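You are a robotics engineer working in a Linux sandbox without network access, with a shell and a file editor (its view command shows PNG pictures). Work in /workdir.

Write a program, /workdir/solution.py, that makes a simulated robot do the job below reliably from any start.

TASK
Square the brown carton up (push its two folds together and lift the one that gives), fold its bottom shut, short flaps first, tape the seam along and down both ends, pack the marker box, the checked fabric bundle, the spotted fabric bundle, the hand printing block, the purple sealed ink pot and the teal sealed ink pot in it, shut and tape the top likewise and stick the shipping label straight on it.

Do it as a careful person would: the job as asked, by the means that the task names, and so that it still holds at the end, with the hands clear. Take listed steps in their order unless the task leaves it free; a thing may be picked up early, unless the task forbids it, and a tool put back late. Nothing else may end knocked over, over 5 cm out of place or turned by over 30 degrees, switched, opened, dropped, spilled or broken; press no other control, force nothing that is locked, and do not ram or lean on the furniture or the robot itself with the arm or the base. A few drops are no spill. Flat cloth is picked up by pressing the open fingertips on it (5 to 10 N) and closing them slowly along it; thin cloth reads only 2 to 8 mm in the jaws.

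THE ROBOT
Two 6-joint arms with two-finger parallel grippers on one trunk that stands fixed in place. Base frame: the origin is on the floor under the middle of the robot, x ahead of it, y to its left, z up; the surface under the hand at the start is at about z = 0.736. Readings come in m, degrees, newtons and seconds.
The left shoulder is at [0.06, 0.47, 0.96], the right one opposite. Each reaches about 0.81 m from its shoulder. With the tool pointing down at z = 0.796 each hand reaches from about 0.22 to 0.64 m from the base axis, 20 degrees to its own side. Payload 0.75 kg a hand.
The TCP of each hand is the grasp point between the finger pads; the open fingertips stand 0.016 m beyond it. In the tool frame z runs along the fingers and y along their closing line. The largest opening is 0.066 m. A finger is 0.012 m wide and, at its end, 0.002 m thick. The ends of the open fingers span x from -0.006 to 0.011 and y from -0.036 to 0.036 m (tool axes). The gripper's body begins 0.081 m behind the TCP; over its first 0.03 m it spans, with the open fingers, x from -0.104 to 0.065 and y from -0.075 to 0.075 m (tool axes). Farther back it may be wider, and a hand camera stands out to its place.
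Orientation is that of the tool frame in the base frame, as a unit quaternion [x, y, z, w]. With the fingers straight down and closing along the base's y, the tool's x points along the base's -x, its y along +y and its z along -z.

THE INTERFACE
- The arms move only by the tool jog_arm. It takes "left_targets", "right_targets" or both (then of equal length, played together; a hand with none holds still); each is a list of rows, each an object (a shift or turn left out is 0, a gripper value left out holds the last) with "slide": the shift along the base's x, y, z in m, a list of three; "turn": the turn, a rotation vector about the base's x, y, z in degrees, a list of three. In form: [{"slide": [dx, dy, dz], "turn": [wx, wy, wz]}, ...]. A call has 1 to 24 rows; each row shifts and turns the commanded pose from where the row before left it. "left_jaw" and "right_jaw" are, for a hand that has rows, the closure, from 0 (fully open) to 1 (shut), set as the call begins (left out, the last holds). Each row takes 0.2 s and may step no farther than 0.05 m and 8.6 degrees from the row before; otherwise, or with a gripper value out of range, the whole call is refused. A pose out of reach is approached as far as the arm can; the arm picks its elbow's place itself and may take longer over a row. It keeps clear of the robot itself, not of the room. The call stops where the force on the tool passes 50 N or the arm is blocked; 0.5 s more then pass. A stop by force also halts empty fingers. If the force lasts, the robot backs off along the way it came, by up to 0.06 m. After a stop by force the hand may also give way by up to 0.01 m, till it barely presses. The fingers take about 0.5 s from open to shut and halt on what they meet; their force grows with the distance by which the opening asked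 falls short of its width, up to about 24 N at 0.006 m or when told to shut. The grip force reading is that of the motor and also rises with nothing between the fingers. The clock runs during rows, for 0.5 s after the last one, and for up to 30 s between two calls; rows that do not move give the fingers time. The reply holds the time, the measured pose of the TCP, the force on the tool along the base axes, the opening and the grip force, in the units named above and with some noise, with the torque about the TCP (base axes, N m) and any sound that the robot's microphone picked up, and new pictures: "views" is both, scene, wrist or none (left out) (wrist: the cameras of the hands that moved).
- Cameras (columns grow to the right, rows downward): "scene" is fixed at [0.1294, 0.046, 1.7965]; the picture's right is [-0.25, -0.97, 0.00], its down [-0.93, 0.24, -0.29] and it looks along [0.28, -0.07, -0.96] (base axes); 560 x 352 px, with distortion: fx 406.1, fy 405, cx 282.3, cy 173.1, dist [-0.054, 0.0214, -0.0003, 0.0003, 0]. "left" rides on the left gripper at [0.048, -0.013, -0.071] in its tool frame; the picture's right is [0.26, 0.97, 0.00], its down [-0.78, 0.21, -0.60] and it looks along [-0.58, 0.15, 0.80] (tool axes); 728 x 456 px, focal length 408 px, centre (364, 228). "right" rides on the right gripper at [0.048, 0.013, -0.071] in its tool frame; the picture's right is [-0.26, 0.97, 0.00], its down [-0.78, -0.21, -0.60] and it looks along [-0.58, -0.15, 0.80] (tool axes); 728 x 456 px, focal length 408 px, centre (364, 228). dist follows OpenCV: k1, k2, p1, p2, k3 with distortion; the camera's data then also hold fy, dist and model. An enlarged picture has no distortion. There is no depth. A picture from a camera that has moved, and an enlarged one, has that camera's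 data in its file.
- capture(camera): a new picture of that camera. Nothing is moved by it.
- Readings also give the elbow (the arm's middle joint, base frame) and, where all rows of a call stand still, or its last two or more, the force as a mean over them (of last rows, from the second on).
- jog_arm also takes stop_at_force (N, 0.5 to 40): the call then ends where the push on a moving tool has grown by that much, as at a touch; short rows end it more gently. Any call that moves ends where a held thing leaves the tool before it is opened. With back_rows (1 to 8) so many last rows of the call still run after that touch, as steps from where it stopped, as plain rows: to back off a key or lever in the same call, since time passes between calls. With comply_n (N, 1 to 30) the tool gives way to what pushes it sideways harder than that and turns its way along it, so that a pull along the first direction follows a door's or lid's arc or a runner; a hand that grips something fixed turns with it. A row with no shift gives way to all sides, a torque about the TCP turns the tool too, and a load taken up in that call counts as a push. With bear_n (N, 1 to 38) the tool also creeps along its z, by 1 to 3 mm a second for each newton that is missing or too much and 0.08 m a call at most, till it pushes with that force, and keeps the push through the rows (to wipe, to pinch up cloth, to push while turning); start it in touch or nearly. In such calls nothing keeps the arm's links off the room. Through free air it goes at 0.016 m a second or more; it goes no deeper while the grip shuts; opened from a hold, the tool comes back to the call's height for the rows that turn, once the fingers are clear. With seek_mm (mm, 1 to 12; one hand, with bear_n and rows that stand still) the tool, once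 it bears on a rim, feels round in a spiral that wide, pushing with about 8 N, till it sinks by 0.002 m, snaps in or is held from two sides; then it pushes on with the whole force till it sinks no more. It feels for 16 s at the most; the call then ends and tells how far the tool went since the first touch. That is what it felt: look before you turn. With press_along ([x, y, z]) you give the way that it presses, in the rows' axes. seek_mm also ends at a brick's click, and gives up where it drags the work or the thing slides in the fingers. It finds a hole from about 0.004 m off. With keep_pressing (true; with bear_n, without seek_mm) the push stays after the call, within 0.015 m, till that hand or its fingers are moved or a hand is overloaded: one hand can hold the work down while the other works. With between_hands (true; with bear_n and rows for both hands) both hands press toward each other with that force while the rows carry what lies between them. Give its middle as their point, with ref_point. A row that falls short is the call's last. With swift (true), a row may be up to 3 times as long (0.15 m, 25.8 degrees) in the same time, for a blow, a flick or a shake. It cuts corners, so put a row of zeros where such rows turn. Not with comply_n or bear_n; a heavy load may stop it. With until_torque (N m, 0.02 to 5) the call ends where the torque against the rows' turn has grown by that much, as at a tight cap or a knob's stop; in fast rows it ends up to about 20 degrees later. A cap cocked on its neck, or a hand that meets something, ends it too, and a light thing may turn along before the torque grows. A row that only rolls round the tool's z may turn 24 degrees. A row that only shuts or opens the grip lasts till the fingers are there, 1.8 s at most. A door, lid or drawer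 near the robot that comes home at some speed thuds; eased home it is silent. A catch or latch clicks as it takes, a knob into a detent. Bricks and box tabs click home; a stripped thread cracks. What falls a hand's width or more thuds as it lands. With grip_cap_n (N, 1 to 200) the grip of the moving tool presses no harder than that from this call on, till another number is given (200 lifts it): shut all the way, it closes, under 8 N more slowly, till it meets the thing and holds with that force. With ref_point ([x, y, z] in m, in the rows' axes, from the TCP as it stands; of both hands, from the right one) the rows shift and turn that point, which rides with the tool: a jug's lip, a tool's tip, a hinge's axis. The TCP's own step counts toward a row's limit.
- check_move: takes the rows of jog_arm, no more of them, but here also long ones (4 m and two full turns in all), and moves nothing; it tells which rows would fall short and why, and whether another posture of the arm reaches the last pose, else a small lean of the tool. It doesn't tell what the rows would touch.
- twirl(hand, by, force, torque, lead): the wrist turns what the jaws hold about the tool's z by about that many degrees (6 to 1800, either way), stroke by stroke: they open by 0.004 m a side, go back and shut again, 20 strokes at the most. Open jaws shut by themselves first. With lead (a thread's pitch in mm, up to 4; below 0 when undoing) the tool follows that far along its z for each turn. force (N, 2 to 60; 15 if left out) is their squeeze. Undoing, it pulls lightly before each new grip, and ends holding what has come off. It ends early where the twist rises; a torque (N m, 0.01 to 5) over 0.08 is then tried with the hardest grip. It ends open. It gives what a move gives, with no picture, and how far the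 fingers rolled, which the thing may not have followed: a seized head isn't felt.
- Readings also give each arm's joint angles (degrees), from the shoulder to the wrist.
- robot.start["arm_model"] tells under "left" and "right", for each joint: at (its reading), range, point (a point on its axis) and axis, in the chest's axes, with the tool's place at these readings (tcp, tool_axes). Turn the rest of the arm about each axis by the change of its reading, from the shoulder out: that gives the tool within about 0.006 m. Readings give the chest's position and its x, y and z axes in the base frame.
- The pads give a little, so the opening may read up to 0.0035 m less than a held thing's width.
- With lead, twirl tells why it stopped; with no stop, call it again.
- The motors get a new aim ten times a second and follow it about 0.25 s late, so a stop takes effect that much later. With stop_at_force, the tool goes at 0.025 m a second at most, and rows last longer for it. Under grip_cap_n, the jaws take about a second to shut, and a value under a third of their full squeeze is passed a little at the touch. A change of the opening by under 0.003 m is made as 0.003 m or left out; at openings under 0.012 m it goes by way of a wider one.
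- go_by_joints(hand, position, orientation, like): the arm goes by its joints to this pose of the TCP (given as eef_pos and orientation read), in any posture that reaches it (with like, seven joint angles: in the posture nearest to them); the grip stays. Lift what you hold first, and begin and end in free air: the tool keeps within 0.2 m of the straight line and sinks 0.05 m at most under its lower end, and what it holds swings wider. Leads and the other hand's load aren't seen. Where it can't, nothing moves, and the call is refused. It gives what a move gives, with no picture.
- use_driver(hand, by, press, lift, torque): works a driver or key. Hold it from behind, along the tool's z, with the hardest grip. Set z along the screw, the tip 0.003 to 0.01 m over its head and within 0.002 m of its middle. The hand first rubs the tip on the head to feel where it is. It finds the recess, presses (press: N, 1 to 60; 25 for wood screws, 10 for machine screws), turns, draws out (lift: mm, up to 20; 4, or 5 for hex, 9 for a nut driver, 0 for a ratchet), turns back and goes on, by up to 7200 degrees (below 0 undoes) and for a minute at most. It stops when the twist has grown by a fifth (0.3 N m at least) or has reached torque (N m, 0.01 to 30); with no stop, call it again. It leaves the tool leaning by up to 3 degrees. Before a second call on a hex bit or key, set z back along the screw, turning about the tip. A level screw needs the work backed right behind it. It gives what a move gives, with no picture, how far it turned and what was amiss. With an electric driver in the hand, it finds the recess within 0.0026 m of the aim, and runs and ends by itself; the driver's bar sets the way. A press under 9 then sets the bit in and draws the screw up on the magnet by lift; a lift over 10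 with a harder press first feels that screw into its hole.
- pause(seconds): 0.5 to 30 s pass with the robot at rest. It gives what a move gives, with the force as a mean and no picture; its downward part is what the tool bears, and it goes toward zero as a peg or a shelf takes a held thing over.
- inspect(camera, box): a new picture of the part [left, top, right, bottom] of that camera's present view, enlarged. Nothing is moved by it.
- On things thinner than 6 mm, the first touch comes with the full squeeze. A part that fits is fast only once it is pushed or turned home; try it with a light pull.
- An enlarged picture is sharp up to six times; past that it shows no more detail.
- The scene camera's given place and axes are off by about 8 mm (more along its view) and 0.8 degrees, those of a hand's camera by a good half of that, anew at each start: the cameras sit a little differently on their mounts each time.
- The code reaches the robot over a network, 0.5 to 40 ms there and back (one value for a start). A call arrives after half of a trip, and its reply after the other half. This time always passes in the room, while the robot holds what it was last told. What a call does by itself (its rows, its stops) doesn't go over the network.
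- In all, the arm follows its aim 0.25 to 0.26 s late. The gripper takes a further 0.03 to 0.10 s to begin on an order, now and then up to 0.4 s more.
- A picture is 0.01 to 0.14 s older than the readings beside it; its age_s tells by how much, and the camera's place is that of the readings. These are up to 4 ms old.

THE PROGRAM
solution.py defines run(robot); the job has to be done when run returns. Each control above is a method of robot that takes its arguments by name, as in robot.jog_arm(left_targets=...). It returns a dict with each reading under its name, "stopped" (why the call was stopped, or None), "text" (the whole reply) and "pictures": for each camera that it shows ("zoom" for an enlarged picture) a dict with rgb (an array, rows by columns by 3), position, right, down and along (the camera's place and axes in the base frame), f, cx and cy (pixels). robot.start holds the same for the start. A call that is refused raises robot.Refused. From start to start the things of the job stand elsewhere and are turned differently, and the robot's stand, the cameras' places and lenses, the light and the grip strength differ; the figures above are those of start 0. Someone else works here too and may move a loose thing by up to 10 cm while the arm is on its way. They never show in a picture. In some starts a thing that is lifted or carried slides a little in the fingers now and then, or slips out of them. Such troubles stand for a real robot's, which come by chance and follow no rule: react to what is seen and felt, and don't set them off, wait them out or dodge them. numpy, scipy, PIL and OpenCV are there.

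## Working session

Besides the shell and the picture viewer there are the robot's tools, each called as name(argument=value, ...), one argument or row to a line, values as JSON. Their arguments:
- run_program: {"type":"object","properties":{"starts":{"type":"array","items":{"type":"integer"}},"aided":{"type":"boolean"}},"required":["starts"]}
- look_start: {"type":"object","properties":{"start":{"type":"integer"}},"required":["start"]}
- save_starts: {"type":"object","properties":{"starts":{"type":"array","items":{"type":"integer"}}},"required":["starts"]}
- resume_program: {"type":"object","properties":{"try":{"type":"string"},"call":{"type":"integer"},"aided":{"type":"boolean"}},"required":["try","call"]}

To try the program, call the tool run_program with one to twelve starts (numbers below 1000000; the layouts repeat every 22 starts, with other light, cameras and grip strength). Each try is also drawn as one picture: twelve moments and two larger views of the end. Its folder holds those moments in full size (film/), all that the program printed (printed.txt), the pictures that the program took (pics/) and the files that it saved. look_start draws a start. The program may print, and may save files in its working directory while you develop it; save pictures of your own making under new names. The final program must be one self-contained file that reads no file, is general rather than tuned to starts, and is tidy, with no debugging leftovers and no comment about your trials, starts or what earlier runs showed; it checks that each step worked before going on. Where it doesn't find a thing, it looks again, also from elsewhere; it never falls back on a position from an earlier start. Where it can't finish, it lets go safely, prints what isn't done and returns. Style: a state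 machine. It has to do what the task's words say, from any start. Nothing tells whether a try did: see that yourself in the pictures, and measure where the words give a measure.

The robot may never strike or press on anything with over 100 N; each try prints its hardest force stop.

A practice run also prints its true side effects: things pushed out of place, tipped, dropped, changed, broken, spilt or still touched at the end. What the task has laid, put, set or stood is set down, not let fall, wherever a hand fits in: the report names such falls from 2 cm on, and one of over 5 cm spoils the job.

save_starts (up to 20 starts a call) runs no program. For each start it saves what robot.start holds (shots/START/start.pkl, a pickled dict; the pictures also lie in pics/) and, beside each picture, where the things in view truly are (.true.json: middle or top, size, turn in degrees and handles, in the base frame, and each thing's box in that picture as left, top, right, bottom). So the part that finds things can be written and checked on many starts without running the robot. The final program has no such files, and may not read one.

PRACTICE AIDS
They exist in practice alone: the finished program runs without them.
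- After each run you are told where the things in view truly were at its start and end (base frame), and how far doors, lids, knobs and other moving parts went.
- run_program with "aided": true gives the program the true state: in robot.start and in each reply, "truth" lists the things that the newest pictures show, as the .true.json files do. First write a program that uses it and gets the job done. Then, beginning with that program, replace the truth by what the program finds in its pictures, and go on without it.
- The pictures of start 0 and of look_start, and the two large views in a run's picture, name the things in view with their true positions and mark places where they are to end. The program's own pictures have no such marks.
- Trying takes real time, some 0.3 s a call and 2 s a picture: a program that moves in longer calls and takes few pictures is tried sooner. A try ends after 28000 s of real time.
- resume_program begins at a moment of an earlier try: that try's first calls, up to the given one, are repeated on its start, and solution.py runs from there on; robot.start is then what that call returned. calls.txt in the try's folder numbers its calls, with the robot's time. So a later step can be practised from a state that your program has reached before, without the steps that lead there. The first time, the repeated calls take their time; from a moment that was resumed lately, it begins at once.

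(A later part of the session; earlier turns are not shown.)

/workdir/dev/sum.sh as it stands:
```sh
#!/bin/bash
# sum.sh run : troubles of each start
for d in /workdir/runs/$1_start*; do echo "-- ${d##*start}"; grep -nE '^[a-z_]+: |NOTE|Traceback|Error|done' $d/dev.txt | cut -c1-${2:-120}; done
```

run_program(
  starts=[52,1043,1047,1052,1090,1095,1062,1005,1002,1015,1037,41],
  aided=true,
)

```text
start 52: the program ran to its end; ended at 1664 s after 1106 calls; force stops 1, the hardest at 60 N; side effects: none; picture: runs/144_start52/film.png
truly, at the start (base frame, m): brown carton middle [0.433, 0.107, 0.745], turned -84.0 degrees; marker box middle [0.584, 0.348, 0.753], turned -88.0 degrees; brown carton inside top [0.389, 0.102, 0.832], turned -84.0 degrees; checked fabric bundle middle [0.324, 0.387, 0.759], turned -79.0 degrees; spotted fabric bundle middle [0.468, 0.402, 0.759], turned -79.0 degrees; hand printing block middle [0.488, 0.303, 0.765], turned -76.0 degrees; sealed ink pot middle [0.309, 0.285, 0.764], turned -64.0 degrees; sealed ink pot middle [0.399, 0.294, 0.764], turned -64.0 degrees; shipping label middle [0.483, -0.431, 0.818], turned -84.0 degrees; brown carton back bottom flap middle [0.357, -0.072, 0.755], turned to 0.0 degrees (shut 90.0, open 0.0); brown carton back wall middle [0.45, -0.062, 0.755], turned to 178.0 degrees (shut 90.0, open 0.0); brown carton front bottom flap middle [0.34, 0.097, 0.745], turned to 0.0 degrees (shut 90.0, open 0.0); brown carton left bottom flap middle [0.34, 0.133, 0.752], turned to 0.0 degrees (shut 90.0, open 0.0); brown carton left wall middle [0.429, 0.142, 0.752], turned to 2.0 degrees (shut 90.0, open 0.0); brown carton back top flap middle [0.544, -0.053, 0.755], turned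 to 0.0 degrees (shut 90.0, open 0.0); brown carton front top flap middle [0.526, 0.116, 0.745], turned to 0.0 degrees (shut 90.0, open 0.0)
truly, at the end (base frame, m): brown carton middle [0.461, 0.031, 0.796], turned -40.0 degrees; shipping label middle [0.399, -0.091, 0.848], turned -130.0 degrees; tissue paper pack middle [0.503, 0.601, 0.758], turned -82.0 degrees; label feeder middle [0.509, -0.428, 0.781], turned -84.0 degrees
truly, parts that move: brown carton back bottom flap turns from 90 (shut) to 0 (open) degrees: 0 at the start, -11.3 to 90.3 on the way, 90 at the end; brown carton back wall turns from 90 (shut) to 0 (open) degrees: 178 at the start, 45 to 178 on the way, 90.7 at the end; brown carton front bottom flap turns from 90 (shut) to 0 (open) degrees: 0 at the start, -0.3 to 90.3 on the way, 90 at the end; brown carton left bottom flap turns from 90 (shut) to 0 (open) degrees: 0 at the start, 0 to 92.5 on the way, 89.7 at the end; brown carton left wall turns from 90 (shut) to 0 (open) degrees: 2 at the start, 2 to 135 on the way, 89.3 at the end; brown carton back top flap turns from 90 (shut) to 0 (open) degrees: 0 at the start, -0.8 to 90.3 on the way, 90.2 at the end; brown carton front top flap turns from 90 (shut) to 0 (open) degrees: 0 at the start, -18.5 to 90.3 on the way, 90.1 at the end; brown carton left top flap turns from 90 (shut) to 0 (open) degrees: 0 at the start, -1.2 to 90 on the way, 89.9 at the end

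start 1043: the program ran to its end; ended at 1372 s after 888 calls; force stops 0; side effects: none; picture: runs/144_start1043/film.png
truly, at the start (base frame, m): brown carton middle [0.428, 0.06, 0.734], turned -74.0 degrees; marker box middle [0.641, 0.184, 0.742], turned -105.0 degrees; brown carton inside top [0.385, 0.048, 0.821], turned -74.0 degrees; checked fabric bundle middle [0.391, 0.367, 0.748], turned -77.0 degrees; spotted fabric bundle middle [0.526, 0.357, 0.748], turned -89.0 degrees; hand printing block middle [0.56, 0.286, 0.754], turned -92.0 degrees; sealed ink pot middle [0.359, 0.244, 0.753], turned -59.0 degrees; sealed ink pot middle [0.433, 0.259, 0.753], turned -68.0 degrees; shipping label middle [0.428, -0.524, 0.807], turned -76.0 degrees; brown carton front bottom flap middle [0.338, 0.034, 0.734], turned to 0.0 degrees (shut 90.0, open 0.0); brown carton back bottom flap middle [0.386, -0.129, 0.744], turned to 0.0 degrees (shut 90.0, open 0.0); brown carton left bottom flap middle [0.332, 0.068, 0.741], turned to 0.0 degrees (shut 90.0, open 0.0); brown carton back wall middle [0.476, -0.103, 0.744], turned to 178.0 degrees (shut 90.0, open 0.0); brown carton left wall middle [0.418, 0.094, 0.741], turned to 2.0 degrees (shut 90.0, open 0.0); brown carton front top flap middle [0.518, 0.087, 0.734], turned to 0.0 degrees (shut 90.0, open 0.0); brown carton back top flap middle [0.566, -0.076, 0.744], turned to 0.0 degrees (shut 90.0, open 0.0)
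truly, at the end (base frame, m): brown carton middle [0.464, 0.029, 0.785], turned -39.0 degrees; shipping label middle [0.402, -0.091, 0.837], turned -130.0 degrees; label feeder middle [0.453, -0.518, 0.77], turned -76.0 degrees; tissue paper pack middle [0.56, 0.55, 0.747], turned -85.0 degrees
truly, parts that move: brown carton front bottom flap turns from 90 (shut) to 0 (open) degrees: 0 at the start, -1.2 to 90.3 on the way, 90 at the end; brown carton back bottom flap turns from 90 (shut) to 0 (open) degrees: 0 at the start, -10 to 90.3 on the way, 90 at the end; brown carton left bottom flap turns from 90 (shut) to 0 (open) degrees: 0 at the start, 0 to 95.3 on the way, 89.7 at the end; brown carton back wall turns from 90 (shut) to 0 (open) degrees: 178 at the start, 45 to 178 on the way, 90.9 at the end; brown carton left wall turns from 90 (shut) to 0 (open) degrees: 2 at the start, 2 to 135 on the way, 89.1 at the end; brown carton front top flap turns from 90 (shut) to 0 (open) degrees: 0 at the start, -16.1 to 90.3 on the way, 90.1 at the end; brown carton back top flap turns from 90 (shut) to 0 (open) degrees: 0 at the start, -1.1 to 90.3 on the way, 90.1 at the end; brown carton left top flap turns from 90 (shut) to 0 (open) degrees: 0 at the start, -1.3 to 92.4 on the way, 89.9 at the end

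start 1047: the program ran to its end; ended at 700 s after 472 calls; force stops 0; side effects: none; picture: runs/144_start1047/film.png
truly, at the start (base frame, m): brown carton middle [0.461, 0.088, 0.744], turned -82.0 degrees; marker box middle [0.685, 0.385, 0.752], turned -125.0 degrees; brown carton inside top [0.417, 0.082, 0.831], turned -82.0 degrees; checked fabric bundle middle [0.4, 0.452, 0.758], turned -44.0 degrees; spotted fabric bundle middle [0.533, 0.433, 0.758], turned -87.0 degrees; hand printing block middle [0.588, 0.298, 0.764], turned -86.0 degrees; sealed ink pot middle [0.398, 0.33, 0.763], turned -79.0 degrees; sealed ink pot middle [0.473, 0.328, 0.763], turned -64.0 degrees; shipping label middle [0.616, -0.44, 0.817], turned -111.0 degrees; brown carton back bottom flap middle [0.393, -0.094, 0.754], turned to 0.0 degrees (shut 90.0, open 0.0); brown carton front bottom flap middle [0.369, 0.074, 0.744], turned to 0.0 degrees (shut 90.0, open 0.0); brown carton left bottom flap middle [0.367, 0.11, 0.751], turned to 0.0 degrees (shut 90.0, open 0.0); brown carton back wall middle [0.486, -0.08, 0.754], turned to 178.0 degrees (shut 90.0, open 0.0); brown carton left wall middle [0.456, 0.123, 0.751], turned to 2.0 degrees (shut 90.0, open 0.0); brown carton back top flap middle [0.579, -0.066, 0.754], turned to 0.0 degrees (shut 90.0, open 0.0); brown carton front top flap middle [0.554, 0.102, 0.744], turned to 0.0 degrees (shut 90.0, open 0.0)
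truly, at the end (base frame, m): brown carton middle [0.503, 0.021, 0.795], turned -88.0 degrees; checked fabric bundle middle [0.4, 0.452, 0.758], turned -44.0 degrees; spotted fabric bundle middle [0.533, 0.433, 0.758], turned -87.0 degrees; hand printing block middle [0.588, 0.298, 0.764], turned -86.0 degrees; sealed ink pot middle [0.398, 0.33, 0.763], turned -79.0 degrees; sealed ink pot middle [0.473, 0.328, 0.763], turned -64.0 degrees; shipping label middle [0.616, -0.44, 0.817], turned -111.0 degrees
truly, parts that move: brown carton back bottom flap turns from 90 (shut) to 0 (open) degrees: 0 at the start, -11.1 to 90.3 on the way, 90.1 at the end; brown carton front bottom flap turns from 90 (shut) to 0 (open) degrees: 0 at the start, -2.1 to 90.3 on the way, 90.1 at the end; brown carton left bottom flap turns from 90 (shut) to 0 (open) degrees: 0 at the start, 0 to 94.5 on the way, 89.8 at the end; brown carton back wall turns from 90 (shut) to 0 (open) degrees: 178 at the start, 45 to 178 on the way, 91.1 at the end; brown carton left wall turns from 90 (shut) to 0 (open) degrees: 2 at the start, 2 to 135 on the way, 88.9 at the end; brown carton back top flap turns from 90 (shut) to 0 (open) degrees: 0 at the start, -0.8 to 1.6 on the way, 1 at the end; brown carton front top flap turns from 90 (shut) to 0 (open) degrees: 0 at the start, -10.4 to 3 on the way, -2 at the end; brown carton left top flap turns from 90 (shut) to 0 (open) degrees: 0 at the start, -5.5 to 1.2 on the way, -0.6 at the end

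start 1052: the program ran to its end; ended at 981 s after 628 calls; force stops 0; side effects: none; picture: runs/144_start1052/film.png
truly, at the start (base frame, m): brown carton middle [0.445, 0.008, 0.736], turned -95.0 degrees; marker box middle [0.64, 0.216, 0.744], turned -99.0 degrees; brown carton inside top [0.401, 0.012, 0.822], turned -95.0 degrees; checked fabric bundle middle [0.392, 0.304, 0.75], turned -90.0 degrees; spotted fabric bundle middle [0.536, 0.291, 0.75], turned -90.0 degrees; hand printing block middle [0.537, 0.191, 0.755], turned -87.0 degrees; sealed ink pot middle [0.358, 0.207, 0.754], turned -75.0 degrees; sealed ink pot middle [0.448, 0.199, 0.754], turned -75.0 degrees; shipping label middle [0.39, -0.529, 0.809], turned -95.0 degrees; brown carton front bottom flap middle [0.352, 0.017, 0.736], turned to 0.0 degrees (shut 90.0, open 0.0); brown carton left bottom flap middle [0.359, 0.052, 0.742], turned to 0.0 degrees (shut 90.0, open 0.0); brown carton back bottom flap middle [0.336, -0.152, 0.745], turned to 0.0 degrees (shut 90.0, open 0.0); brown carton right bottom flap middle [0.337, -0.188, 0.739], turned to -0.0 degrees (shut 90.0, open 0.0); brown carton left wall middle [0.448, 0.043, 0.742], turned to 2.0 degrees (shut 90.0, open 0.0); brown carton back wall middle [0.429, -0.161, 0.745], turned to 178.0 degrees (shut 90.0, open 0.0); tissue paper pack middle [0.609, 0.48, 0.749], turned -93.0 degrees
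truly, at the end (base frame, m): brown carton middle [0.473, 0.0, 0.786], turned -89.0 degrees; marker box middle [0.424, -0.062, 0.751], turned -90.0 degrees; checked fabric bundle middle [0.392, 0.304, 0.75], turned -90.0 degrees; spotted fabric bundle middle [0.536, 0.291, 0.75], turned -90.0 degrees; hand printing block middle [0.537, 0.191, 0.755], turned -87.0 degrees; sealed ink pot middle [0.358, 0.207, 0.754], turned -75.0 degrees; sealed ink pot middle [0.448, 0.199, 0.754], turned -75.0 degrees; shipping label middle [0.39, -0.529, 0.809], turned -95.0 degrees; label feeder middle [0.416, -0.531, 0.771], turned -95.0 degrees; brown carton left top flap middle [0.383, 0.119, 0.876], turned to -1.1 degrees (shut 90.0, open 0.0); red tape gun middle [0.44, -0.38, 0.763], turned 3.0 degrees; tissue paper pack middle [0.609, 0.48, 0.749], turned -93.0 degrees
truly, parts that move: brown carton front bottom flap turns from 90 (shut) to 0 (open) degrees: 0 at the start, -1.8 to 90.3 on the way, 90.1 at the end; brown carton left bottom flap turns from 90 (shut) to 0 (open) degrees: 0 at the start, 0 to 90 on the way, 89.9 at the end; brown carton back bottom flap turns from 90 (shut) to 0 (open) degrees: 0 at the start, -11.1 to 90.3 on the way, 90.1 at the end; brown carton right bottom flap turns from 90 (shut) to 0 (open) degrees: -0 at the start, -0.6 to 90 on the way, 89.9 at the end; brown carton left wall turns from 90 (shut) to 0 (open) degrees: 2 at the start, 2 to 135 on the way, 88.8 at the end; brown carton back wall turns from 90 (shut) to 0 (open) degrees: 178 at the start, 45 to 178 on the way, 91.2 at the end; brown carton left top flap turns from 90 (shut) to 0 (open) degrees: 0 at the start, -1.3 to 0.2 on the way, -1.1 at the end; brown carton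 back top flap turns from 90 (shut) to 0 (open) degrees: 0 at the start, -0.9 to 1.2 on the way, 0.8 at the end

start 1090: the program ran to its end; ended at 1436 s after 941 calls; force stops 0; side effects: none; picture: runs/144_start1090/film.png
truly, at the start (base frame, m): brown carton middle [0.443, 0.05, 0.737], turned -95.0 degrees; marker box middle [0.66, 0.323, 0.745], turned -117.0 degrees; brown carton inside top [0.399, 0.054, 0.823], turned -95.0 degrees; checked fabric bundle middle [0.37, 0.404, 0.751], turned -99.0 degrees; spotted fabric bundle middle [0.518, 0.383, 0.751], turned -104.0 degrees; hand printing block middle [0.563, 0.268, 0.756], turned -95.0 degrees; sealed ink pot middle [0.333, 0.282, 0.755], turned -96.0 degrees; sealed ink pot middle [0.442, 0.253, 0.755], turned -49.0 degrees; brown carton back bottom flap middle [0.335, -0.111, 0.746], turned to 0.0 degrees (shut 90.0, open 0.0); brown carton front bottom flap middle [0.35, 0.058, 0.737], turned to 0.0 degrees (shut 90.0, open 0.0); brown carton left bottom flap middle [0.357, 0.093, 0.744], turned to 0.0 degrees (shut 90.0, open 0.0); brown carton back wall middle [0.428, -0.119, 0.746], turned to 178.0 degrees (shut 90.0, open 0.0); brown carton left wall middle [0.446, 0.085, 0.744], turned to 2.0 degrees (shut 90.0, open 0.0); brown carton back top flap middle [0.521, -0.128, 0.746], turned to 0.0 degrees (shut 90.0, open 0.0); brown carton front top flap middle [0.537, 0.041, 0.737], turned to 0.0 degrees (shut 90.0, open 0.0); brown carton left top flap middle [0.536, 0.077, 0.744], turned to 0.0 degrees (shut 90.0, open 0.0)
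truly, at the end (base frame, m): brown carton middle [0.445, 0.037, 0.787], turned -36.0 degrees; shipping label middle [0.391, -0.089, 0.84], turned -130.0 degrees; label feeder middle [0.426, -0.5, 0.772], turned -99.0 degrees; tissue paper pack middle [0.565, 0.552, 0.75], turned -88.0 degrees
truly, parts that move: brown carton back bottom flap turns from 90 (shut) to 0 (open) degrees: 0 at the start, -8.5 to 90.3 on the way, 90 at the end; brown carton front bottom flap turns from 90 (shut) to 0 (open) degrees: 0 at the start, -1.1 to 90.3 on the way, 90 at the end; brown carton left bottom flap turns from 90 (shut) to 0 (open) degrees: 0 at the start, 0 to 93.6 on the way, 89.7 at the end; brown carton back wall turns from 90 (shut) to 0 (open) degrees: 178 at the start, 45 to 178 on the way, 91.5 at the end; brown carton left wall turns from 90 (shut) to 0 (open) degrees: 2 at the start, 2 to 135 on the way, 88.5 at the end; brown carton back top flap turns from 90 (shut) to 0 (open) degrees: 0 at the start, -0.7 to 90.3 on the way, 90.2 at the end; brown carton front top flap turns from 90 (shut) to 0 (open) degrees: 0 at the start, -15.5 to 90.3 on the way, 90.2 at the end; brown carton left top flap turns from 90 (shut) to 0 (open) degrees: 0 at the start, -1.3 to 92.7 on the way, 89.9 at the end

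start 1095: the program ran to its end; ended at 1516 s after 1003 calls; force stops 1, the hardest at 50 N; side effects: none; picture: runs/144_start1095/film.png
truly, at the start (base frame, m): brown carton middle [0.421, -0.04, 0.736], turned -84.0 degrees; marker box middle [0.666, 0.229, 0.744], turned -85.0 degrees; brown carton inside top [0.377, -0.045, 0.823], turned -84.0 degrees; checked fabric bundle middle [0.398, 0.3, 0.75], turned -62.0 degrees; spotted fabric bundle middle [0.549, 0.275, 0.75], turned -67.0 degrees; hand printing block middle [0.58, 0.154, 0.756], turned -113.0 degrees; sealed ink pot middle [0.391, 0.181, 0.755], turned -66.0 degrees; sealed ink pot middle [0.472, 0.196, 0.755], turned -102.0 degrees; shipping label middle [0.41, -0.586, 0.809], turned -67.0 degrees; brown carton left bottom flap middle [0.328, -0.015, 0.743], turned to 0.0 degrees (shut 90.0, open 0.0); brown carton front bottom flap middle [0.328, -0.051, 0.736], turned to 0.0 degrees (shut 90.0, open 0.0); brown carton back bottom flap middle [0.347, -0.22, 0.746], turned to 0.0 degrees (shut 90.0, open 0.0); brown carton left wall middle [0.418, -0.005, 0.743], turned to 2.0 degrees (shut 90.0, open 0.0); brown carton back wall middle [0.44, -0.209, 0.746], turned to 178.0 degrees (shut 90.0, open 0.0); brown carton left top flap middle [0.507, 0.004, 0.743], turned to 0.0 degrees (shut 90.0, open 0.0); brown carton front top flap middle [0.515, -0.03, 0.736], turned to 0.0 degrees (shut 90.0, open 0.0)
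truly, at the end (base frame, m): brown carton middle [0.457, 0.032, 0.786], turned -38.0 degrees; shipping label middle [0.411, -0.586, 0.809], turned -68.0 degrees; label feeder middle [0.435, -0.576, 0.772], turned -68.0 degrees; red tape gun middle [0.488, -0.404, 0.763], turned -16.0 degrees
truly, parts that move: brown carton left bottom flap turns from 90 (shut) to 0 (open) degrees: 0 at the start, 0 to 91.8 on the way, 89.7 at the end; brown carton front bottom flap turns from 90 (shut) to 0 (open) degrees: 0 at the start, -1.9 to 90.3 on the way, 90 at the end; brown carton back bottom flap turns from 90 (shut) to 0 (open) degrees: 0 at the start, -8.5 to 90.3 on the way, 90 at the end; brown carton left wall turns from 90 (shut) to 0 (open) degrees: 2 at the start, 2 to 135 on the way, 88.7 at the end; brown carton back wall turns from 90 (shut) to 0 (open) degrees: 178 at the start, 45 to 178 on the way, 91.3 at the end; brown carton left top flap turns from 90 (shut) to 0 (open) degrees: 0 at the start, -1.3 to 90 on the way, 90 at the end; brown carton front top flap turns from 90 (shut) to 0 (open) degrees: 0 at the start, -14.4 to 90.3 on the way, 90.3 at the end; brown carton back top flap turns from 90 (shut) to 0 (open) degrees: 0 at the start, -0.8 to 90.3 on the way, 90.2 at the end

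start 1062: the program ran to its end; ended at 1342 s after 889 calls; force stops 0; side effects: none; picture: runs/144_start1062/film.png
truly, at the start (base frame, m): brown carton middle [0.458, 0.027, 0.739], turned -95.0 degrees; marker box middle [0.652, 0.235, 0.747], turned -99.0 degrees; brown carton inside top [0.413, 0.031, 0.825], turned -95.0 degrees; checked fabric bundle middle [0.404, 0.323, 0.753], turned -90.0 degrees; spotted fabric bundle middle [0.549, 0.31, 0.753], turned -90.0 degrees; hand printing block middle [0.55, 0.209, 0.758], turned -87.0 degrees; sealed ink pot middle [0.37, 0.226, 0.757], turned -75.0 degrees; sealed ink pot middle [0.46, 0.218, 0.757], turned -75.0 degrees; shipping label middle [0.404, -0.51, 0.812], turned -95.0 degrees; brown carton left bottom flap middle [0.371, 0.07, 0.745], turned to 0.0 degrees (shut 90.0, open 0.0); brown carton left wall middle [0.461, 0.062, 0.745], turned to 2.0 degrees (shut 90.0, open 0.0); brown carton front bottom flap middle [0.364, 0.035, 0.739], turned to 0.0 degrees (shut 90.0, open 0.0); brown carton back bottom flap middle [0.349, -0.134, 0.748], turned to 0.0 degrees (shut 90.0, open 0.0); brown carton left top flap middle [0.551, 0.054, 0.745], turned to 0.0 degrees (shut 90.0, open 0.0); brown carton back wall middle [0.443, -0.142, 0.748], turned to 178.0 degrees (shut 90.0, open 0.0); brown carton front top flap middle [0.551, 0.019, 0.739], turned to 0.0 degrees (shut 90.0, open 0.0)
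truly, at the end (base frame, m): brown carton middle [0.458, 0.034, 0.789], turned -38.0 degrees; shipping label middle [0.392, -0.086, 0.842], turned -127.0 degrees; label feeder middle [0.43, -0.513, 0.774], turned -95.0 degrees; red tape gun middle [0.453, -0.362, 0.766], turned -1.0 degrees
truly, parts that move: brown carton left bottom flap turns from 90 (shut) to 0 (open) degrees: 0 at the start, 0 to 93.7 on the way, 89.7 at the end; brown carton left wall turns from 90 (shut) to 0 (open) degrees: 2 at the start, 2 to 135 on the way, 89 at the end; brown carton front bottom flap turns from 90 (shut) to 0 (open) degrees: 0 at the start, -2 to 90.3 on the way, 90 at the end; brown carton back bottom flap turns from 90 (shut) to 0 (open) degrees: 0 at the start, -7.8 to 90.3 on the way, 90 at the end; brown carton left top flap turns from 90 (shut) to 0 (open) degrees: 0 at the start, -1.2 to 90 on the way, 89.8 at the end; brown carton back wall turns from 90 (shut) to 0 (open) degrees: 178 at the start, 45 to 178 on the way, 91 at the end; brown carton front top flap turns from 90 (shut) to 0 (open) degrees: 0 at the start, -9.6 to 90.1 on the way, 90 at the end; brown carton back top flap turns from 90 (shut) to 0 (open) degrees: 0 at the start, -1.3 to 90.3 on the way, 90.1 at the end

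start 1005: the program ran to its end; ended at 1745 s after 1187 calls; force stops 0; side effects: none; picture: runs/144_start1005/film.png
truly, at the start (base frame, m): brown carton middle [0.468, 0.003, 0.737], turned -96.0 degrees; marker box middle [0.664, 0.209, 0.745], turned -100.0 degrees; brown carton inside top [0.423, 0.007, 0.823], turned -96.0 degrees; checked fabric bundle middle [0.417, 0.299, 0.751], turned -91.0 degrees; spotted fabric bundle middle [0.561, 0.285, 0.751], turned -91.0 degrees; hand printing block middle [0.561, 0.184, 0.756], turned -88.0 degrees; sealed ink pot middle [0.382, 0.202, 0.755], turned -76.0 degrees; sealed ink pot middle [0.472, 0.193, 0.755], turned -76.0 degrees; shipping label middle [0.41, -0.534, 0.81], turned -96.0 degrees; brown carton front bottom flap middle [0.374, 0.012, 0.737], turned to 0.0 degrees (shut 90.0, open 0.0); brown carton back bottom flap middle [0.358, -0.157, 0.747], turned to 0.0 degrees (shut 90.0, open 0.0); brown carton left bottom flap middle [0.382, 0.046, 0.744], turned to 0.0 degrees (shut 90.0, open 0.0); brown carton left wall middle [0.471, 0.038, 0.744], turned to 2.0 degrees (shut 90.0, open 0.0); brown carton back wall middle [0.451, -0.166, 0.747], turned to 178.0 degrees (shut 90.0, open 0.0); brown carton left top flap middle [0.561, 0.029, 0.744], turned to 0.0 degrees (shut 90.0, open 0.0); brown carton front top flap middle [0.561, -0.007, 0.737], turned to 0.0 degrees (shut 90.0, open 0.0)
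truly, at the end (base frame, m): brown carton middle [0.465, 0.033, 0.787], turned -39.0 degrees; shipping label middle [0.41, -0.534, 0.81], turned -96.0 degrees; label feeder middle [0.436, -0.537, 0.772], turned -96.0 degrees; red tape gun middle [0.465, -0.388, 0.764], turned -3.0 degrees
truly, parts that move: brown carton front bottom flap turns from 90 (shut) to 0 (open) degrees: 0 at the start, -4.1 to 90.3 on the way, 90 at the end; brown carton back bottom flap turns from 90 (shut) to 0 (open) degrees: 0 at the start, -8.8 to 90.3 on the way, 90 at the end; brown carton left bottom flap turns from 90 (shut) to 0 (open) degrees: 0 at the start, 0 to 90.5 on the way, 89.7 at the end; brown carton left wall turns from 90 (shut) to 0 (open) degrees: 2 at the start, 2 to 134.6 on the way, 89 at the end; brown carton back wall turns from 90 (shut) to 0 (open) degrees: 178 at the start, 45.4 to 178 on the way, 91 at the end; brown carton left top flap turns from 90 (shut) to 0 (open) degrees: 0 at the start, -1.1 to 92.6 on the way, 90 at the end; brown carton front top flap turns from 90 (shut) to 0 (open) degrees: 0 at the start, -9.5 to 90.3 on the way, 90.3 at the end; brown carton back top flap turns from 90 (shut) to 0 (open) degrees: 0 at the start, -1.3 to 90.3 on the way, 90.2 at the end

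start 1002: the program ran to its end; ended at 1180 s after 802 calls; force stops 0; side effects: none; picture: runs/144_start1002/film.png
truly, at the start (base frame, m): brown carton middle [0.443, 0.05, 0.737], turned -95.0 degrees; marker box middle [0.66, 0.324, 0.745], turned -117.0 degrees; brown carton inside top [0.399, 0.054, 0.823], turned -95.0 degrees; checked fabric bundle middle [0.37, 0.404, 0.751], turned -99.0 degrees; spotted fabric bundle middle [0.518, 0.383, 0.751], turned -104.0 degrees; hand printing block middle [0.563, 0.268, 0.756], turned -95.0 degrees; sealed ink pot middle [0.442, 0.253, 0.755], turned -49.0 degrees; shipping label middle [0.4, -0.496, 0.81], turned -99.0 degrees; brown carton back bottom flap middle [0.335, -0.111, 0.746], turned to 0.0 degrees (shut 90.0, open 0.0); brown carton front bottom flap middle [0.35, 0.058, 0.737], turned to 0.0 degrees (shut 90.0, open 0.0); brown carton left bottom flap middle [0.357, 0.093, 0.744], turned to 0.0 degrees (shut 90.0, open 0.0); brown carton back wall middle [0.428, -0.119, 0.746], turned to 178.0 degrees (shut 90.0, open 0.0); brown carton left wall middle [0.446, 0.085, 0.744], turned to 2.0 degrees (shut 90.0, open 0.0); tissue paper pack middle [0.565, 0.552, 0.75], turned -88.0 degrees; brown carton left top flap middle [0.536, 0.077, 0.744], turned to 0.0 degrees (shut 90.0, open 0.0); brown carton back top flap middle [0.521, -0.128, 0.746], turned to 0.0 degrees (shut 90.0, open 0.0)
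truly, at the end (base frame, m): brown carton middle [0.468, 0.038, 0.787], turned -36.0 degrees; shipping label middle [0.399, -0.074, 0.84], turned -125.0 degrees; label feeder middle [0.426, -0.5, 0.772], turned -99.0 degrees
truly, parts that move: brown carton back bottom flap turns from 90 (shut) to 0 (open) degrees: 0 at the start, -8.1 to 90.3 on the way, 90 at the end; brown carton front bottom flap turns from 90 (shut) to 0 (open) degrees: 0 at the start, -2.5 to 90.3 on the way, 90 at the end; brown carton left bottom flap turns from 90 (shut) to 0 (open) degrees: 0 at the start, 0 to 97 on the way, 89.7 at the end; brown carton back wall turns from 90 (shut) to 0 (open) degrees: 178 at the start, 45 to 178 on the way, 90.7 at the end; brown carton left wall turns from 90 (shut) to 0 (open) degrees: 2 at the start, 2 to 135 on the way, 89.3 at the end; brown carton left top flap turns from 90 (shut) to 0 (open) degrees: 0 at the start, -1.2 to 92.7 on the way, 89.9 at the end; brown carton back top flap turns from 90 (shut) to 0 (open) degrees: 0 at the start, -1.6 to 90.3 on the way, 90.2 at the end; brown carton front top flap turns from 90 (shut) to 0 (open) degrees: 0 at the start, -7.6 to 90.3 on the way, 90.2 at the end

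start 1015: the program ran to its end; ended at 1263 s after 848 calls; force stops 0; side effects: none; picture: runs/144_start1015/film.png
truly, at the start (base frame, m): brown carton middle [0.456, 0.062, 0.742], turned -102.0 degrees; marker box middle [0.657, 0.293, 0.751], turned -104.0 degrees; brown carton inside top [0.412, 0.071, 0.829], turned -102.0 degrees; checked fabric bundle middle [0.325, 0.412, 0.757], turned -70.0 degrees; spotted fabric bundle middle [0.51, 0.44, 0.757], turned -100.0 degrees; hand printing block middle [0.496, 0.31, 0.762], turned -96.0 degrees; sealed ink pot middle [0.334, 0.31, 0.761], turned -51.0 degrees; sealed ink pot middle [0.427, 0.311, 0.761], turned -79.0 degrees; shipping label middle [0.463, -0.485, 0.816], turned -81.0 degrees; brown carton back bottom flap middle [0.33, -0.085, 0.752], turned to 0.0 degrees (shut 90.0, open 0.0); brown carton left bottom flap middle [0.375, 0.115, 0.749], turned to 0.0 degrees (shut 90.0, open 0.0); brown carton back wall middle [0.421, -0.104, 0.752], turned to 178.0 degrees (shut 90.0, open 0.0); brown carton front bottom flap middle [0.364, 0.081, 0.742], turned to 0.0 degrees (shut 90.0, open 0.0); brown carton left wall middle [0.463, 0.097, 0.749], turned to 2.0 degrees (shut 90.0, open 0.0); brown carton back top flap middle [0.513, -0.123, 0.752], turned to 0.0 degrees (shut 90.0, open 0.0); brown carton front top flap middle [0.548, 0.043, 0.742], turned to 0.0 degrees (shut 90.0, open 0.0)
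truly, at the end (base frame, m): brown carton middle [0.463, 0.028, 0.793], turned -36.0 degrees; shipping label middle [0.391, -0.087, 0.846], turned -127.0 degrees; label feeder middle [0.488, -0.481, 0.778], turned -81.0 degrees
truly, parts that move: brown carton back bottom flap turns from 90 (shut) to 0 (open) degrees: 0 at the start, -16.8 to 90.3 on the way, 90 at the end; brown carton left bottom flap turns from 90 (shut) to 0 (open) degrees: 0 at the start, 0 to 95.3 on the way, 89.7 at the end; brown carton back wall turns from 90 (shut) to 0 (open) degrees: 178 at the start, 45 to 178 on the way, 90.8 at the end; brown carton front bottom flap turns from 90 (shut) to 0 (open) degrees: 0 at the start, -2.1 to 90.3 on the way, 90 at the end; brown carton left wall turns from 90 (shut) to 0 (open) degrees: 2 at the start, 2 to 135 on the way, 89.2 at the end; brown carton back top flap turns from 90 (shut) to 0 (open) degrees: 0 at the start, -2.6 to 90.3 on the way, 90.2 at the end; brown carton front top flap turns from 90 (shut) to 0 (open) degrees: 0 at the start, -15 to 90.3 on the way, 90.1 at the end; brown carton right top flap turns from 90 (shut) to 0 (open) degrees: -0 at the start, -0 to 90 on the way, 89.9 at the end

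start 1037: the program ran to its end; ended at 923 s after 650 calls; force stops 0; side effects: none; picture: runs/144_start1037/film.png
truly, at the start (base frame, m): brown carton middle [0.456, 0.062, 0.742], turned -102.0 degrees; marker box middle [0.657, 0.293, 0.751], turned -104.0 degrees; brown carton inside top [0.412, 0.071, 0.829], turned -102.0 degrees; checked fabric bundle middle [0.325, 0.412, 0.757], turned -70.0 degrees; spotted fabric bundle middle [0.51, 0.44, 0.757], turned -100.0 degrees; hand printing block middle [0.497, 0.31, 0.762], turned -96.0 degrees; sealed ink pot middle [0.335, 0.31, 0.761], turned -51.0 degrees; sealed ink pot middle [0.427, 0.311, 0.761], turned -79.0 degrees; shipping label middle [0.462, -0.485, 0.816], turned -81.0 degrees; brown carton left bottom flap middle [0.375, 0.115, 0.749], turned to 0.0 degrees (shut 90.0, open 0.0); brown carton back bottom flap middle [0.33, -0.085, 0.752], turned to 0.0 degrees (shut 90.0, open 0.0); brown carton left wall middle [0.463, 0.097, 0.749], turned to 2.0 degrees (shut 90.0, open 0.0); brown carton front bottom flap middle [0.364, 0.081, 0.742], turned to 0.0 degrees (shut 90.0, open 0.0); brown carton back wall middle [0.421, -0.104, 0.752], turned to 178.0 degrees (shut 90.0, open 0.0); brown carton left top flap middle [0.551, 0.078, 0.749], turned to 0.0 degrees (shut 90.0, open 0.0); brown carton front top flap middle [0.548, 0.043, 0.742], turned to 0.0 degrees (shut 90.0, open 0.0)
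truly, at the end (base frame, m): brown carton middle [0.47, 0.004, 0.793], turned -88.0 degrees; marker box middle [0.424, -0.055, 0.758], turned -88.0 degrees; brown carton inside top [0.384, 0.001, 0.748], turned -88.0 degrees; checked fabric bundle middle [0.325, 0.412, 0.757], turned -70.0 degrees; spotted fabric bundle middle [0.51, 0.44, 0.757], turned -100.0 degrees; hand printing block middle [0.497, 0.31, 0.762], turned -96.0 degrees; sealed ink pot middle [0.335, 0.31, 0.761], turned -51.0 degrees; sealed ink pot middle [0.427, 0.311, 0.761], turned -79.0 degrees; shipping label middle [0.462, -0.485, 0.816], turned -81.0 degrees; label feeder middle [0.488, -0.481, 0.778], turned -81.0 degrees
truly, parts that move: brown carton left bottom flap turns from 90 (shut) to 0 (open) degrees: 0 at the start, 0 to 95.6 on the way, 89.9 at the end; brown carton back bottom flap turns from 90 (shut) to 0 (open) degrees: 0 at the start, -9.9 to 90.3 on the way, 90.1 at the end; brown carton left wall turns from 90 (shut) to 0 (open) degrees: 2 at the start, 2 to 135 on the way, 89.6 at the end; brown carton front bottom flap turns from 90 (shut) to 0 (open) degrees: 0 at the start, -1.2 to 90.3 on the way, 90.1 at the end; brown carton back wall turns from 90 (shut) to 0 (open) degrees: 178 at the start, 45 to 178 on the way, 90.4 at the end; brown carton left top flap turns from 90 (shut) to 0 (open) degrees: 0 at the start, -1.2 to 0.2 on the way, -1 at the end; brown carton front top flap turns from 90 (shut) to 0 (open) degrees: 0 at the start, -15.2 to 1.8 on the way, -3.2 at the end; brown carton back top flap turns from 90 (shut) to 0 (open) degrees: 0 at the start, -0.7 to 1.2 on the way, 1.1 at the end

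start 41: the program ran to its end; ended at 1192 s after 822 calls; force stops 0; side effects: none; picture: runs/144_start41/film.png
truly, at the start (base frame, m): brown carton middle [0.453, 0.072, 0.745], turned -89.0 degrees; marker box middle [0.623, 0.3, 0.753], turned -93.0 degrees; brown carton inside top [0.408, 0.071, 0.832], turned -89.0 degrees; checked fabric bundle middle [0.367, 0.36, 0.759], turned -84.0 degrees; spotted fabric bundle middle [0.512, 0.363, 0.759], turned -84.0 degrees; hand printing block middle [0.524, 0.263, 0.765], turned -81.0 degrees; sealed ink pot middle [0.344, 0.26, 0.764], turned -69.0 degrees; sealed ink pot middle [0.434, 0.262, 0.764], turned -69.0 degrees; shipping label middle [0.459, -0.468, 0.818], turned -89.0 degrees; brown carton back bottom flap middle [0.362, -0.1, 0.755], turned to 0.0 degrees (shut 90.0, open 0.0); brown carton front bottom flap middle [0.359, 0.07, 0.745], turned to 0.0 degrees (shut 90.0, open 0.0); brown carton back wall middle [0.456, -0.098, 0.755], turned to 178.0 degrees (shut 90.0, open 0.0); brown carton left bottom flap middle [0.362, 0.105, 0.752], turned to 0.0 degrees (shut 90.0, open 0.0); brown carton left wall middle [0.452, 0.107, 0.752], turned to 2.0 degrees (shut 90.0, open 0.0); brown carton back top flap middle [0.55, -0.096, 0.755], turned to 0.0 degrees (shut 90.0, open 0.0); brown carton front top flap middle [0.547, 0.074, 0.745], turned to 0.0 degrees (shut 90.0, open 0.0)
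truly, at the end (base frame, m): brown carton middle [0.468, 0.037, 0.796], turned -40.0 degrees; shipping label middle [0.401, -0.076, 0.848], turned -130.0 degrees; label feeder middle [0.485, -0.467, 0.781], turned -89.0 degrees
truly, parts that move: brown carton back bottom flap turns from 90 (shut) to 0 (open) degrees: 0 at the start, -11.1 to 90.3 on the way, 90 at the end; brown carton front bottom flap turns from 90 (shut) to 0 (open) degrees: 0 at the start, -1.1 to 90.3 on the way, 90 at the end; brown carton back wall turns from 90 (shut) to 0 (open) degrees: 178 at the start, 45 to 178 on the way, 90.6 at the end; brown carton left bottom flap turns from 90 (shut) to 0 (open) degrees: 0 at the start, 0 to 93.5 on the way, 89.7 at the end; brown carton left wall turns from 90 (shut) to 0 (open) degrees: 2 at the start, 2 to 135 on the way, 89.4 at the end; brown carton back top flap turns from 90 (shut) to 0 (open) degrees: 0 at the start, -1.6 to 90.3 on the way, 90.2 at the end; brown carton front top flap turns from 90 (shut) to 0 (open) degrees: 0 at the start, -10 to 90.3 on the way, 90.2 at the end; brown carton right bottom flap turns from 90 (shut) to 0 (open) degrees: -0 at the start, -0.7 to 92.1 on the way, 89.7 at the end
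```

```bash
cd /workdir && dev/sum.sh 144 130
```

```text
-- 1002
159:   801 done [ 3.  5. -1.] 2 0 [-2. -1.] op 0.01 e [-2.  2.  1.]
161:All done.
-- 1005
147:tape_far_end: the tape did not run onto the far end
166:tape_far_end: the tape did not run onto the far end
185:tape_far_end: the tape did not run onto the far end
204:tape_far_end: the tape did not run onto the far end
223:tape_far_end: the tape did not run onto the far end
227:Not done: fold and tape its top; stick the label on
-- 1015
113:take_good: stopped in row 5 (left hand): the held thing left the tool; the commanded pose is now the measured one
173:   847 done [ 1. -5. -1.] 0 0 [-2. -1.] op 0.0099 e [-3.  1. -1.]
175:All done.
-- 1037
10:square_up: the folds do not give
39:take_gun: the right arm cannot take the posture [   8.   79.   12.   33.  119. -127.]
52:take_gun: the right arm cannot take the posture [   8.   79.   12.   33.  119. -128.]
116:take_good: the checked fabric bundle is not to be seen
123:take_good: the checked fabric bundle is not to be seen
130:take_good: the checked fabric bundle is not to be seen
137:take_good: the checked fabric bundle is not to be seen
144:take_good: the checked fabric bundle is not to be seen
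147:Not done: pack the checked fabric bundle; pack the spotted fabric bundle; pack the hand printing block; pack the purple ink po
-- 1043
140:take_gun: stopped in row 5 (right hand): the held thing left the tool; the commanded pose is now the measured one
143:review_flaps: stopped in row 1 (right hand): the held thing left the tool; the commanded pose is now the measured one
179:   887 done [-4.  7. -2.] 0 0 [-2. -1.] op 0.01 e [-0. -0.  0.]
181:All done.
-- 1047
76:take_good: the checked fabric bundle has been moved
85:take_good: the checked fabric bundle has been moved
94:take_good: the checked fabric bundle has been moved
103:take_good: the checked fabric bundle has been moved
112:take_good: the checked fabric bundle has been moved
115:Not done: pack the checked fabric bundle; pack the spotted fabric bundle; pack the hand printing block; pack the purple ink po
-- 1052
84:draw_good_near: the left hand cannot reach [0.36 0.04 0.98]
93:draw_good_near: the left hand cannot reach [0.4  0.07 0.98]
102:draw_good_near: the left hand cannot reach [0.39 0.07 0.98]
111:draw_good_near: the left hand cannot reach [0.36 0.04 0.98]
118:take_good: the checked fabric bundle is not to be seen
121:Not done: pack the checked fabric bundle; pack the spotted fabric bundle; pack the hand printing block; pack the purple ink po
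-- 1062
9:square_up: the folds do not give
173:   888 done [-0. -2.  1.] 0 0 [0. 1.] op 0.0099 e [-0.  0. -1.]
175:All done.
-- 1090
27:fold_front: the right hand does not rest on the shut flaps
147:take_gun: the tape gun has been moved
187:   940 done [-8.  3. -2.] -2 0 [-3. -2.] op 0.0099 e [-0. -0.  0.]
189:All done.
-- 1095
9:square_up: the folds do not give
145:take_gun: the tape gun has been moved
153:take_gun: the tape gun has been moved
156:review_flaps: stopped in row 1 (right hand): the force on the tool passed its limit at 50 N (the readings are from after the s
181:tape_far_end: the tape did not run onto the far end
202:tape_far_end: the tape did not run onto the far end
206:Not done: fold and tape its top; stick the label on
-- 41
107:take_good: the teal ink pot is not in the hand
167:   821 done [-8.  9. -1.] 1 0 [-1. -1.] op 0.0099 e [ 0. -1. -1.]
169:All done.
-- 52
36:take_gun: the right arm cannot take the posture [  11.   79.   12.   31.  121. -131.]
52:tape_seam: the tape did not run onto the far half
61:take_gun: stopped in row 4 (right hand): the force on the tool passed its limit at 60 N (the readings are from after the stop);
70:take_gun: the right arm cannot take the posture [  10.   79.   12.   32.  120. -129.]
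131:take_good: the spotted fabric bundle has been moved
218:   1105 done [-3. -1. -3.] 1 0 [-3. -2.] op 0.0099 e [-0. -1.  1.]
220:All done.
```

```bash
cd /workdir && wc -l src/*.py && dev/sum.sh 144 200 | head -150
```

```text
   239 src/10_geometry.py
   352 src/20_rig.py
   163 src/30_calibration.py
   137 src/40_sight.py
    96 src/45_things.py
   191 src/50_carton.py
  1201 src/60_job.py
  2379 total
-- 1002
159:   801 done [ 3.  5. -1.] 2 0 [-2. -1.] op 0.01 e [-2.  2.  1.]
161:All done.
-- 1005
147:tape_far_end: the tape did not run onto the far end
166:tape_far_end: the tape did not run onto the far end
185:tape_far_end: the tape did not run onto the far end
204:tape_far_end: the tape did not run onto the far end
223:tape_far_end: the tape did not run onto the far end
227:Not done: fold and tape its top; stick the label on
-- 1015
113:take_good: stopped in row 5 (left hand): the held thing left the tool; the commanded pose is now the measured one
173:   847 done [ 1. -5. -1.] 0 0 [-2. -1.] op 0.0099 e [-3.  1. -1.]
175:All done.
-- 1037
10:square_up: the folds do not give
39:take_gun: the right arm cannot take the posture [   8.   79.   12.   33.  119. -127.]
52:take_gun: the right arm cannot take the posture [   8.   79.   12.   33.  119. -128.]
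116:take_good: the checked fabric bundle is not to be seen
123:take_good: the checked fabric bundle is not to be seen
130:take_good: the checked fabric bundle is not to be seen
137:take_good: the checked fabric bundle is not to be seen
144:take_good: the checked fabric bundle is not to be seen
147:Not done: pack the checked fabric bundle; pack the spotted fabric bundle; pack the hand printing block; pack the purple ink pot; pack the teal ink pot; fold and tape its top; stick the label on
-- 1043
140:take_gun: stopped in row 5 (right hand): the held thing left the tool; the commanded pose is now the measured one
143:review_flaps: stopped in row 1 (right hand): the held thing left the tool; the commanded pose is now the measured one
179:   887 done [-4.  7. -2.] 0 0 [-2. -1.] op 0.01 e [-0. -0.  0.]
181:All done.
-- 1047
76:take_good: the checked fabric bundle has been moved
85:take_good: the checked fabric bundle has been moved
94:take_good: the checked fabric bundle has been moved
103:take_good: the checked fabric bundle has been moved
112:take_good: the checked fabric bundle has been moved
115:Not done: pack the checked fabric bundle; pack the spotted fabric bundle; pack the hand printing block; pack the purple ink pot; pack the teal ink pot; fold and tape its top; stick the label on
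-- 1052
84:draw_good_near: the left hand cannot reach [0.36 0.04 0.98]
93:draw_good_near: the left hand cannot reach [0.4  0.07 0.98]
102:draw_good_near: the left hand cannot reach [0.39 0.07 0.98]
111:draw_good_near: the left hand cannot reach [0.36 0.04 0.98]
118:take_good: the checked fabric bundle is not to be seen
121:Not done: pack the checked fabric bundle; pack the spotted fabric bundle; pack the hand printing block; pack the purple ink pot; pack the teal ink pot; fold and tape its top; stick the label on
-- 1062
9:square_up: the folds do not give
173:   888 done [-0. -2.  1.] 0 0 [0. 1.] op 0.0099 e [-0.  0. -1.]
175:All done.
-- 1090
27:fold_front: the right hand does not rest on the shut flaps
147:take_gun: the tape gun has been moved
187:   940 done [-8.  3. -2.] -2 0 [-3. -2.] op 0.0099 e [-0. -0.  0.]
189:All done.
-- 1095
9:square_up: the folds do not give
145:take_gun: the tape gun has been moved
153:take_gun: the tape gun has been moved
156:review_flaps: stopped in row 1 (right hand): the force on the tool passed its limit at 50 N (the readings are from after the stop); the commanded pose is now the measured one
181:tape_far_end: the tape did not run onto the far end
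202:tape_far_end: the tape did not run onto the far end
206:Not done: fold and tape its top; stick the label on
-- 41
107:take_good: the teal ink pot is not in the hand
167:   821 done [-8.  9. -1.] 1 0 [-1. -1.] op 0.0099 e [ 0. -1. -1.]
169:All done.
-- 52
36:take_gun: the right arm cannot take the posture [  11.   79.   12.   31.  121. -131.]
52:tape_seam: the tape did not run onto the far half
61:take_gun: stopped in row 4 (right hand): the force on the tool passed its limit at 60 N (the readings are from after the stop); the commanded pose is now the measured one
70:take_gun: the right arm cannot take the posture [  10.   79.   12.   32.  120. -129.]
131:take_good: the spotted fabric bundle has been moved
218:   1105 done [-3. -1. -3.] 1 0 [-3. -2.] op 0.0099 e [-0. -1.  1.]
220:All done.
```

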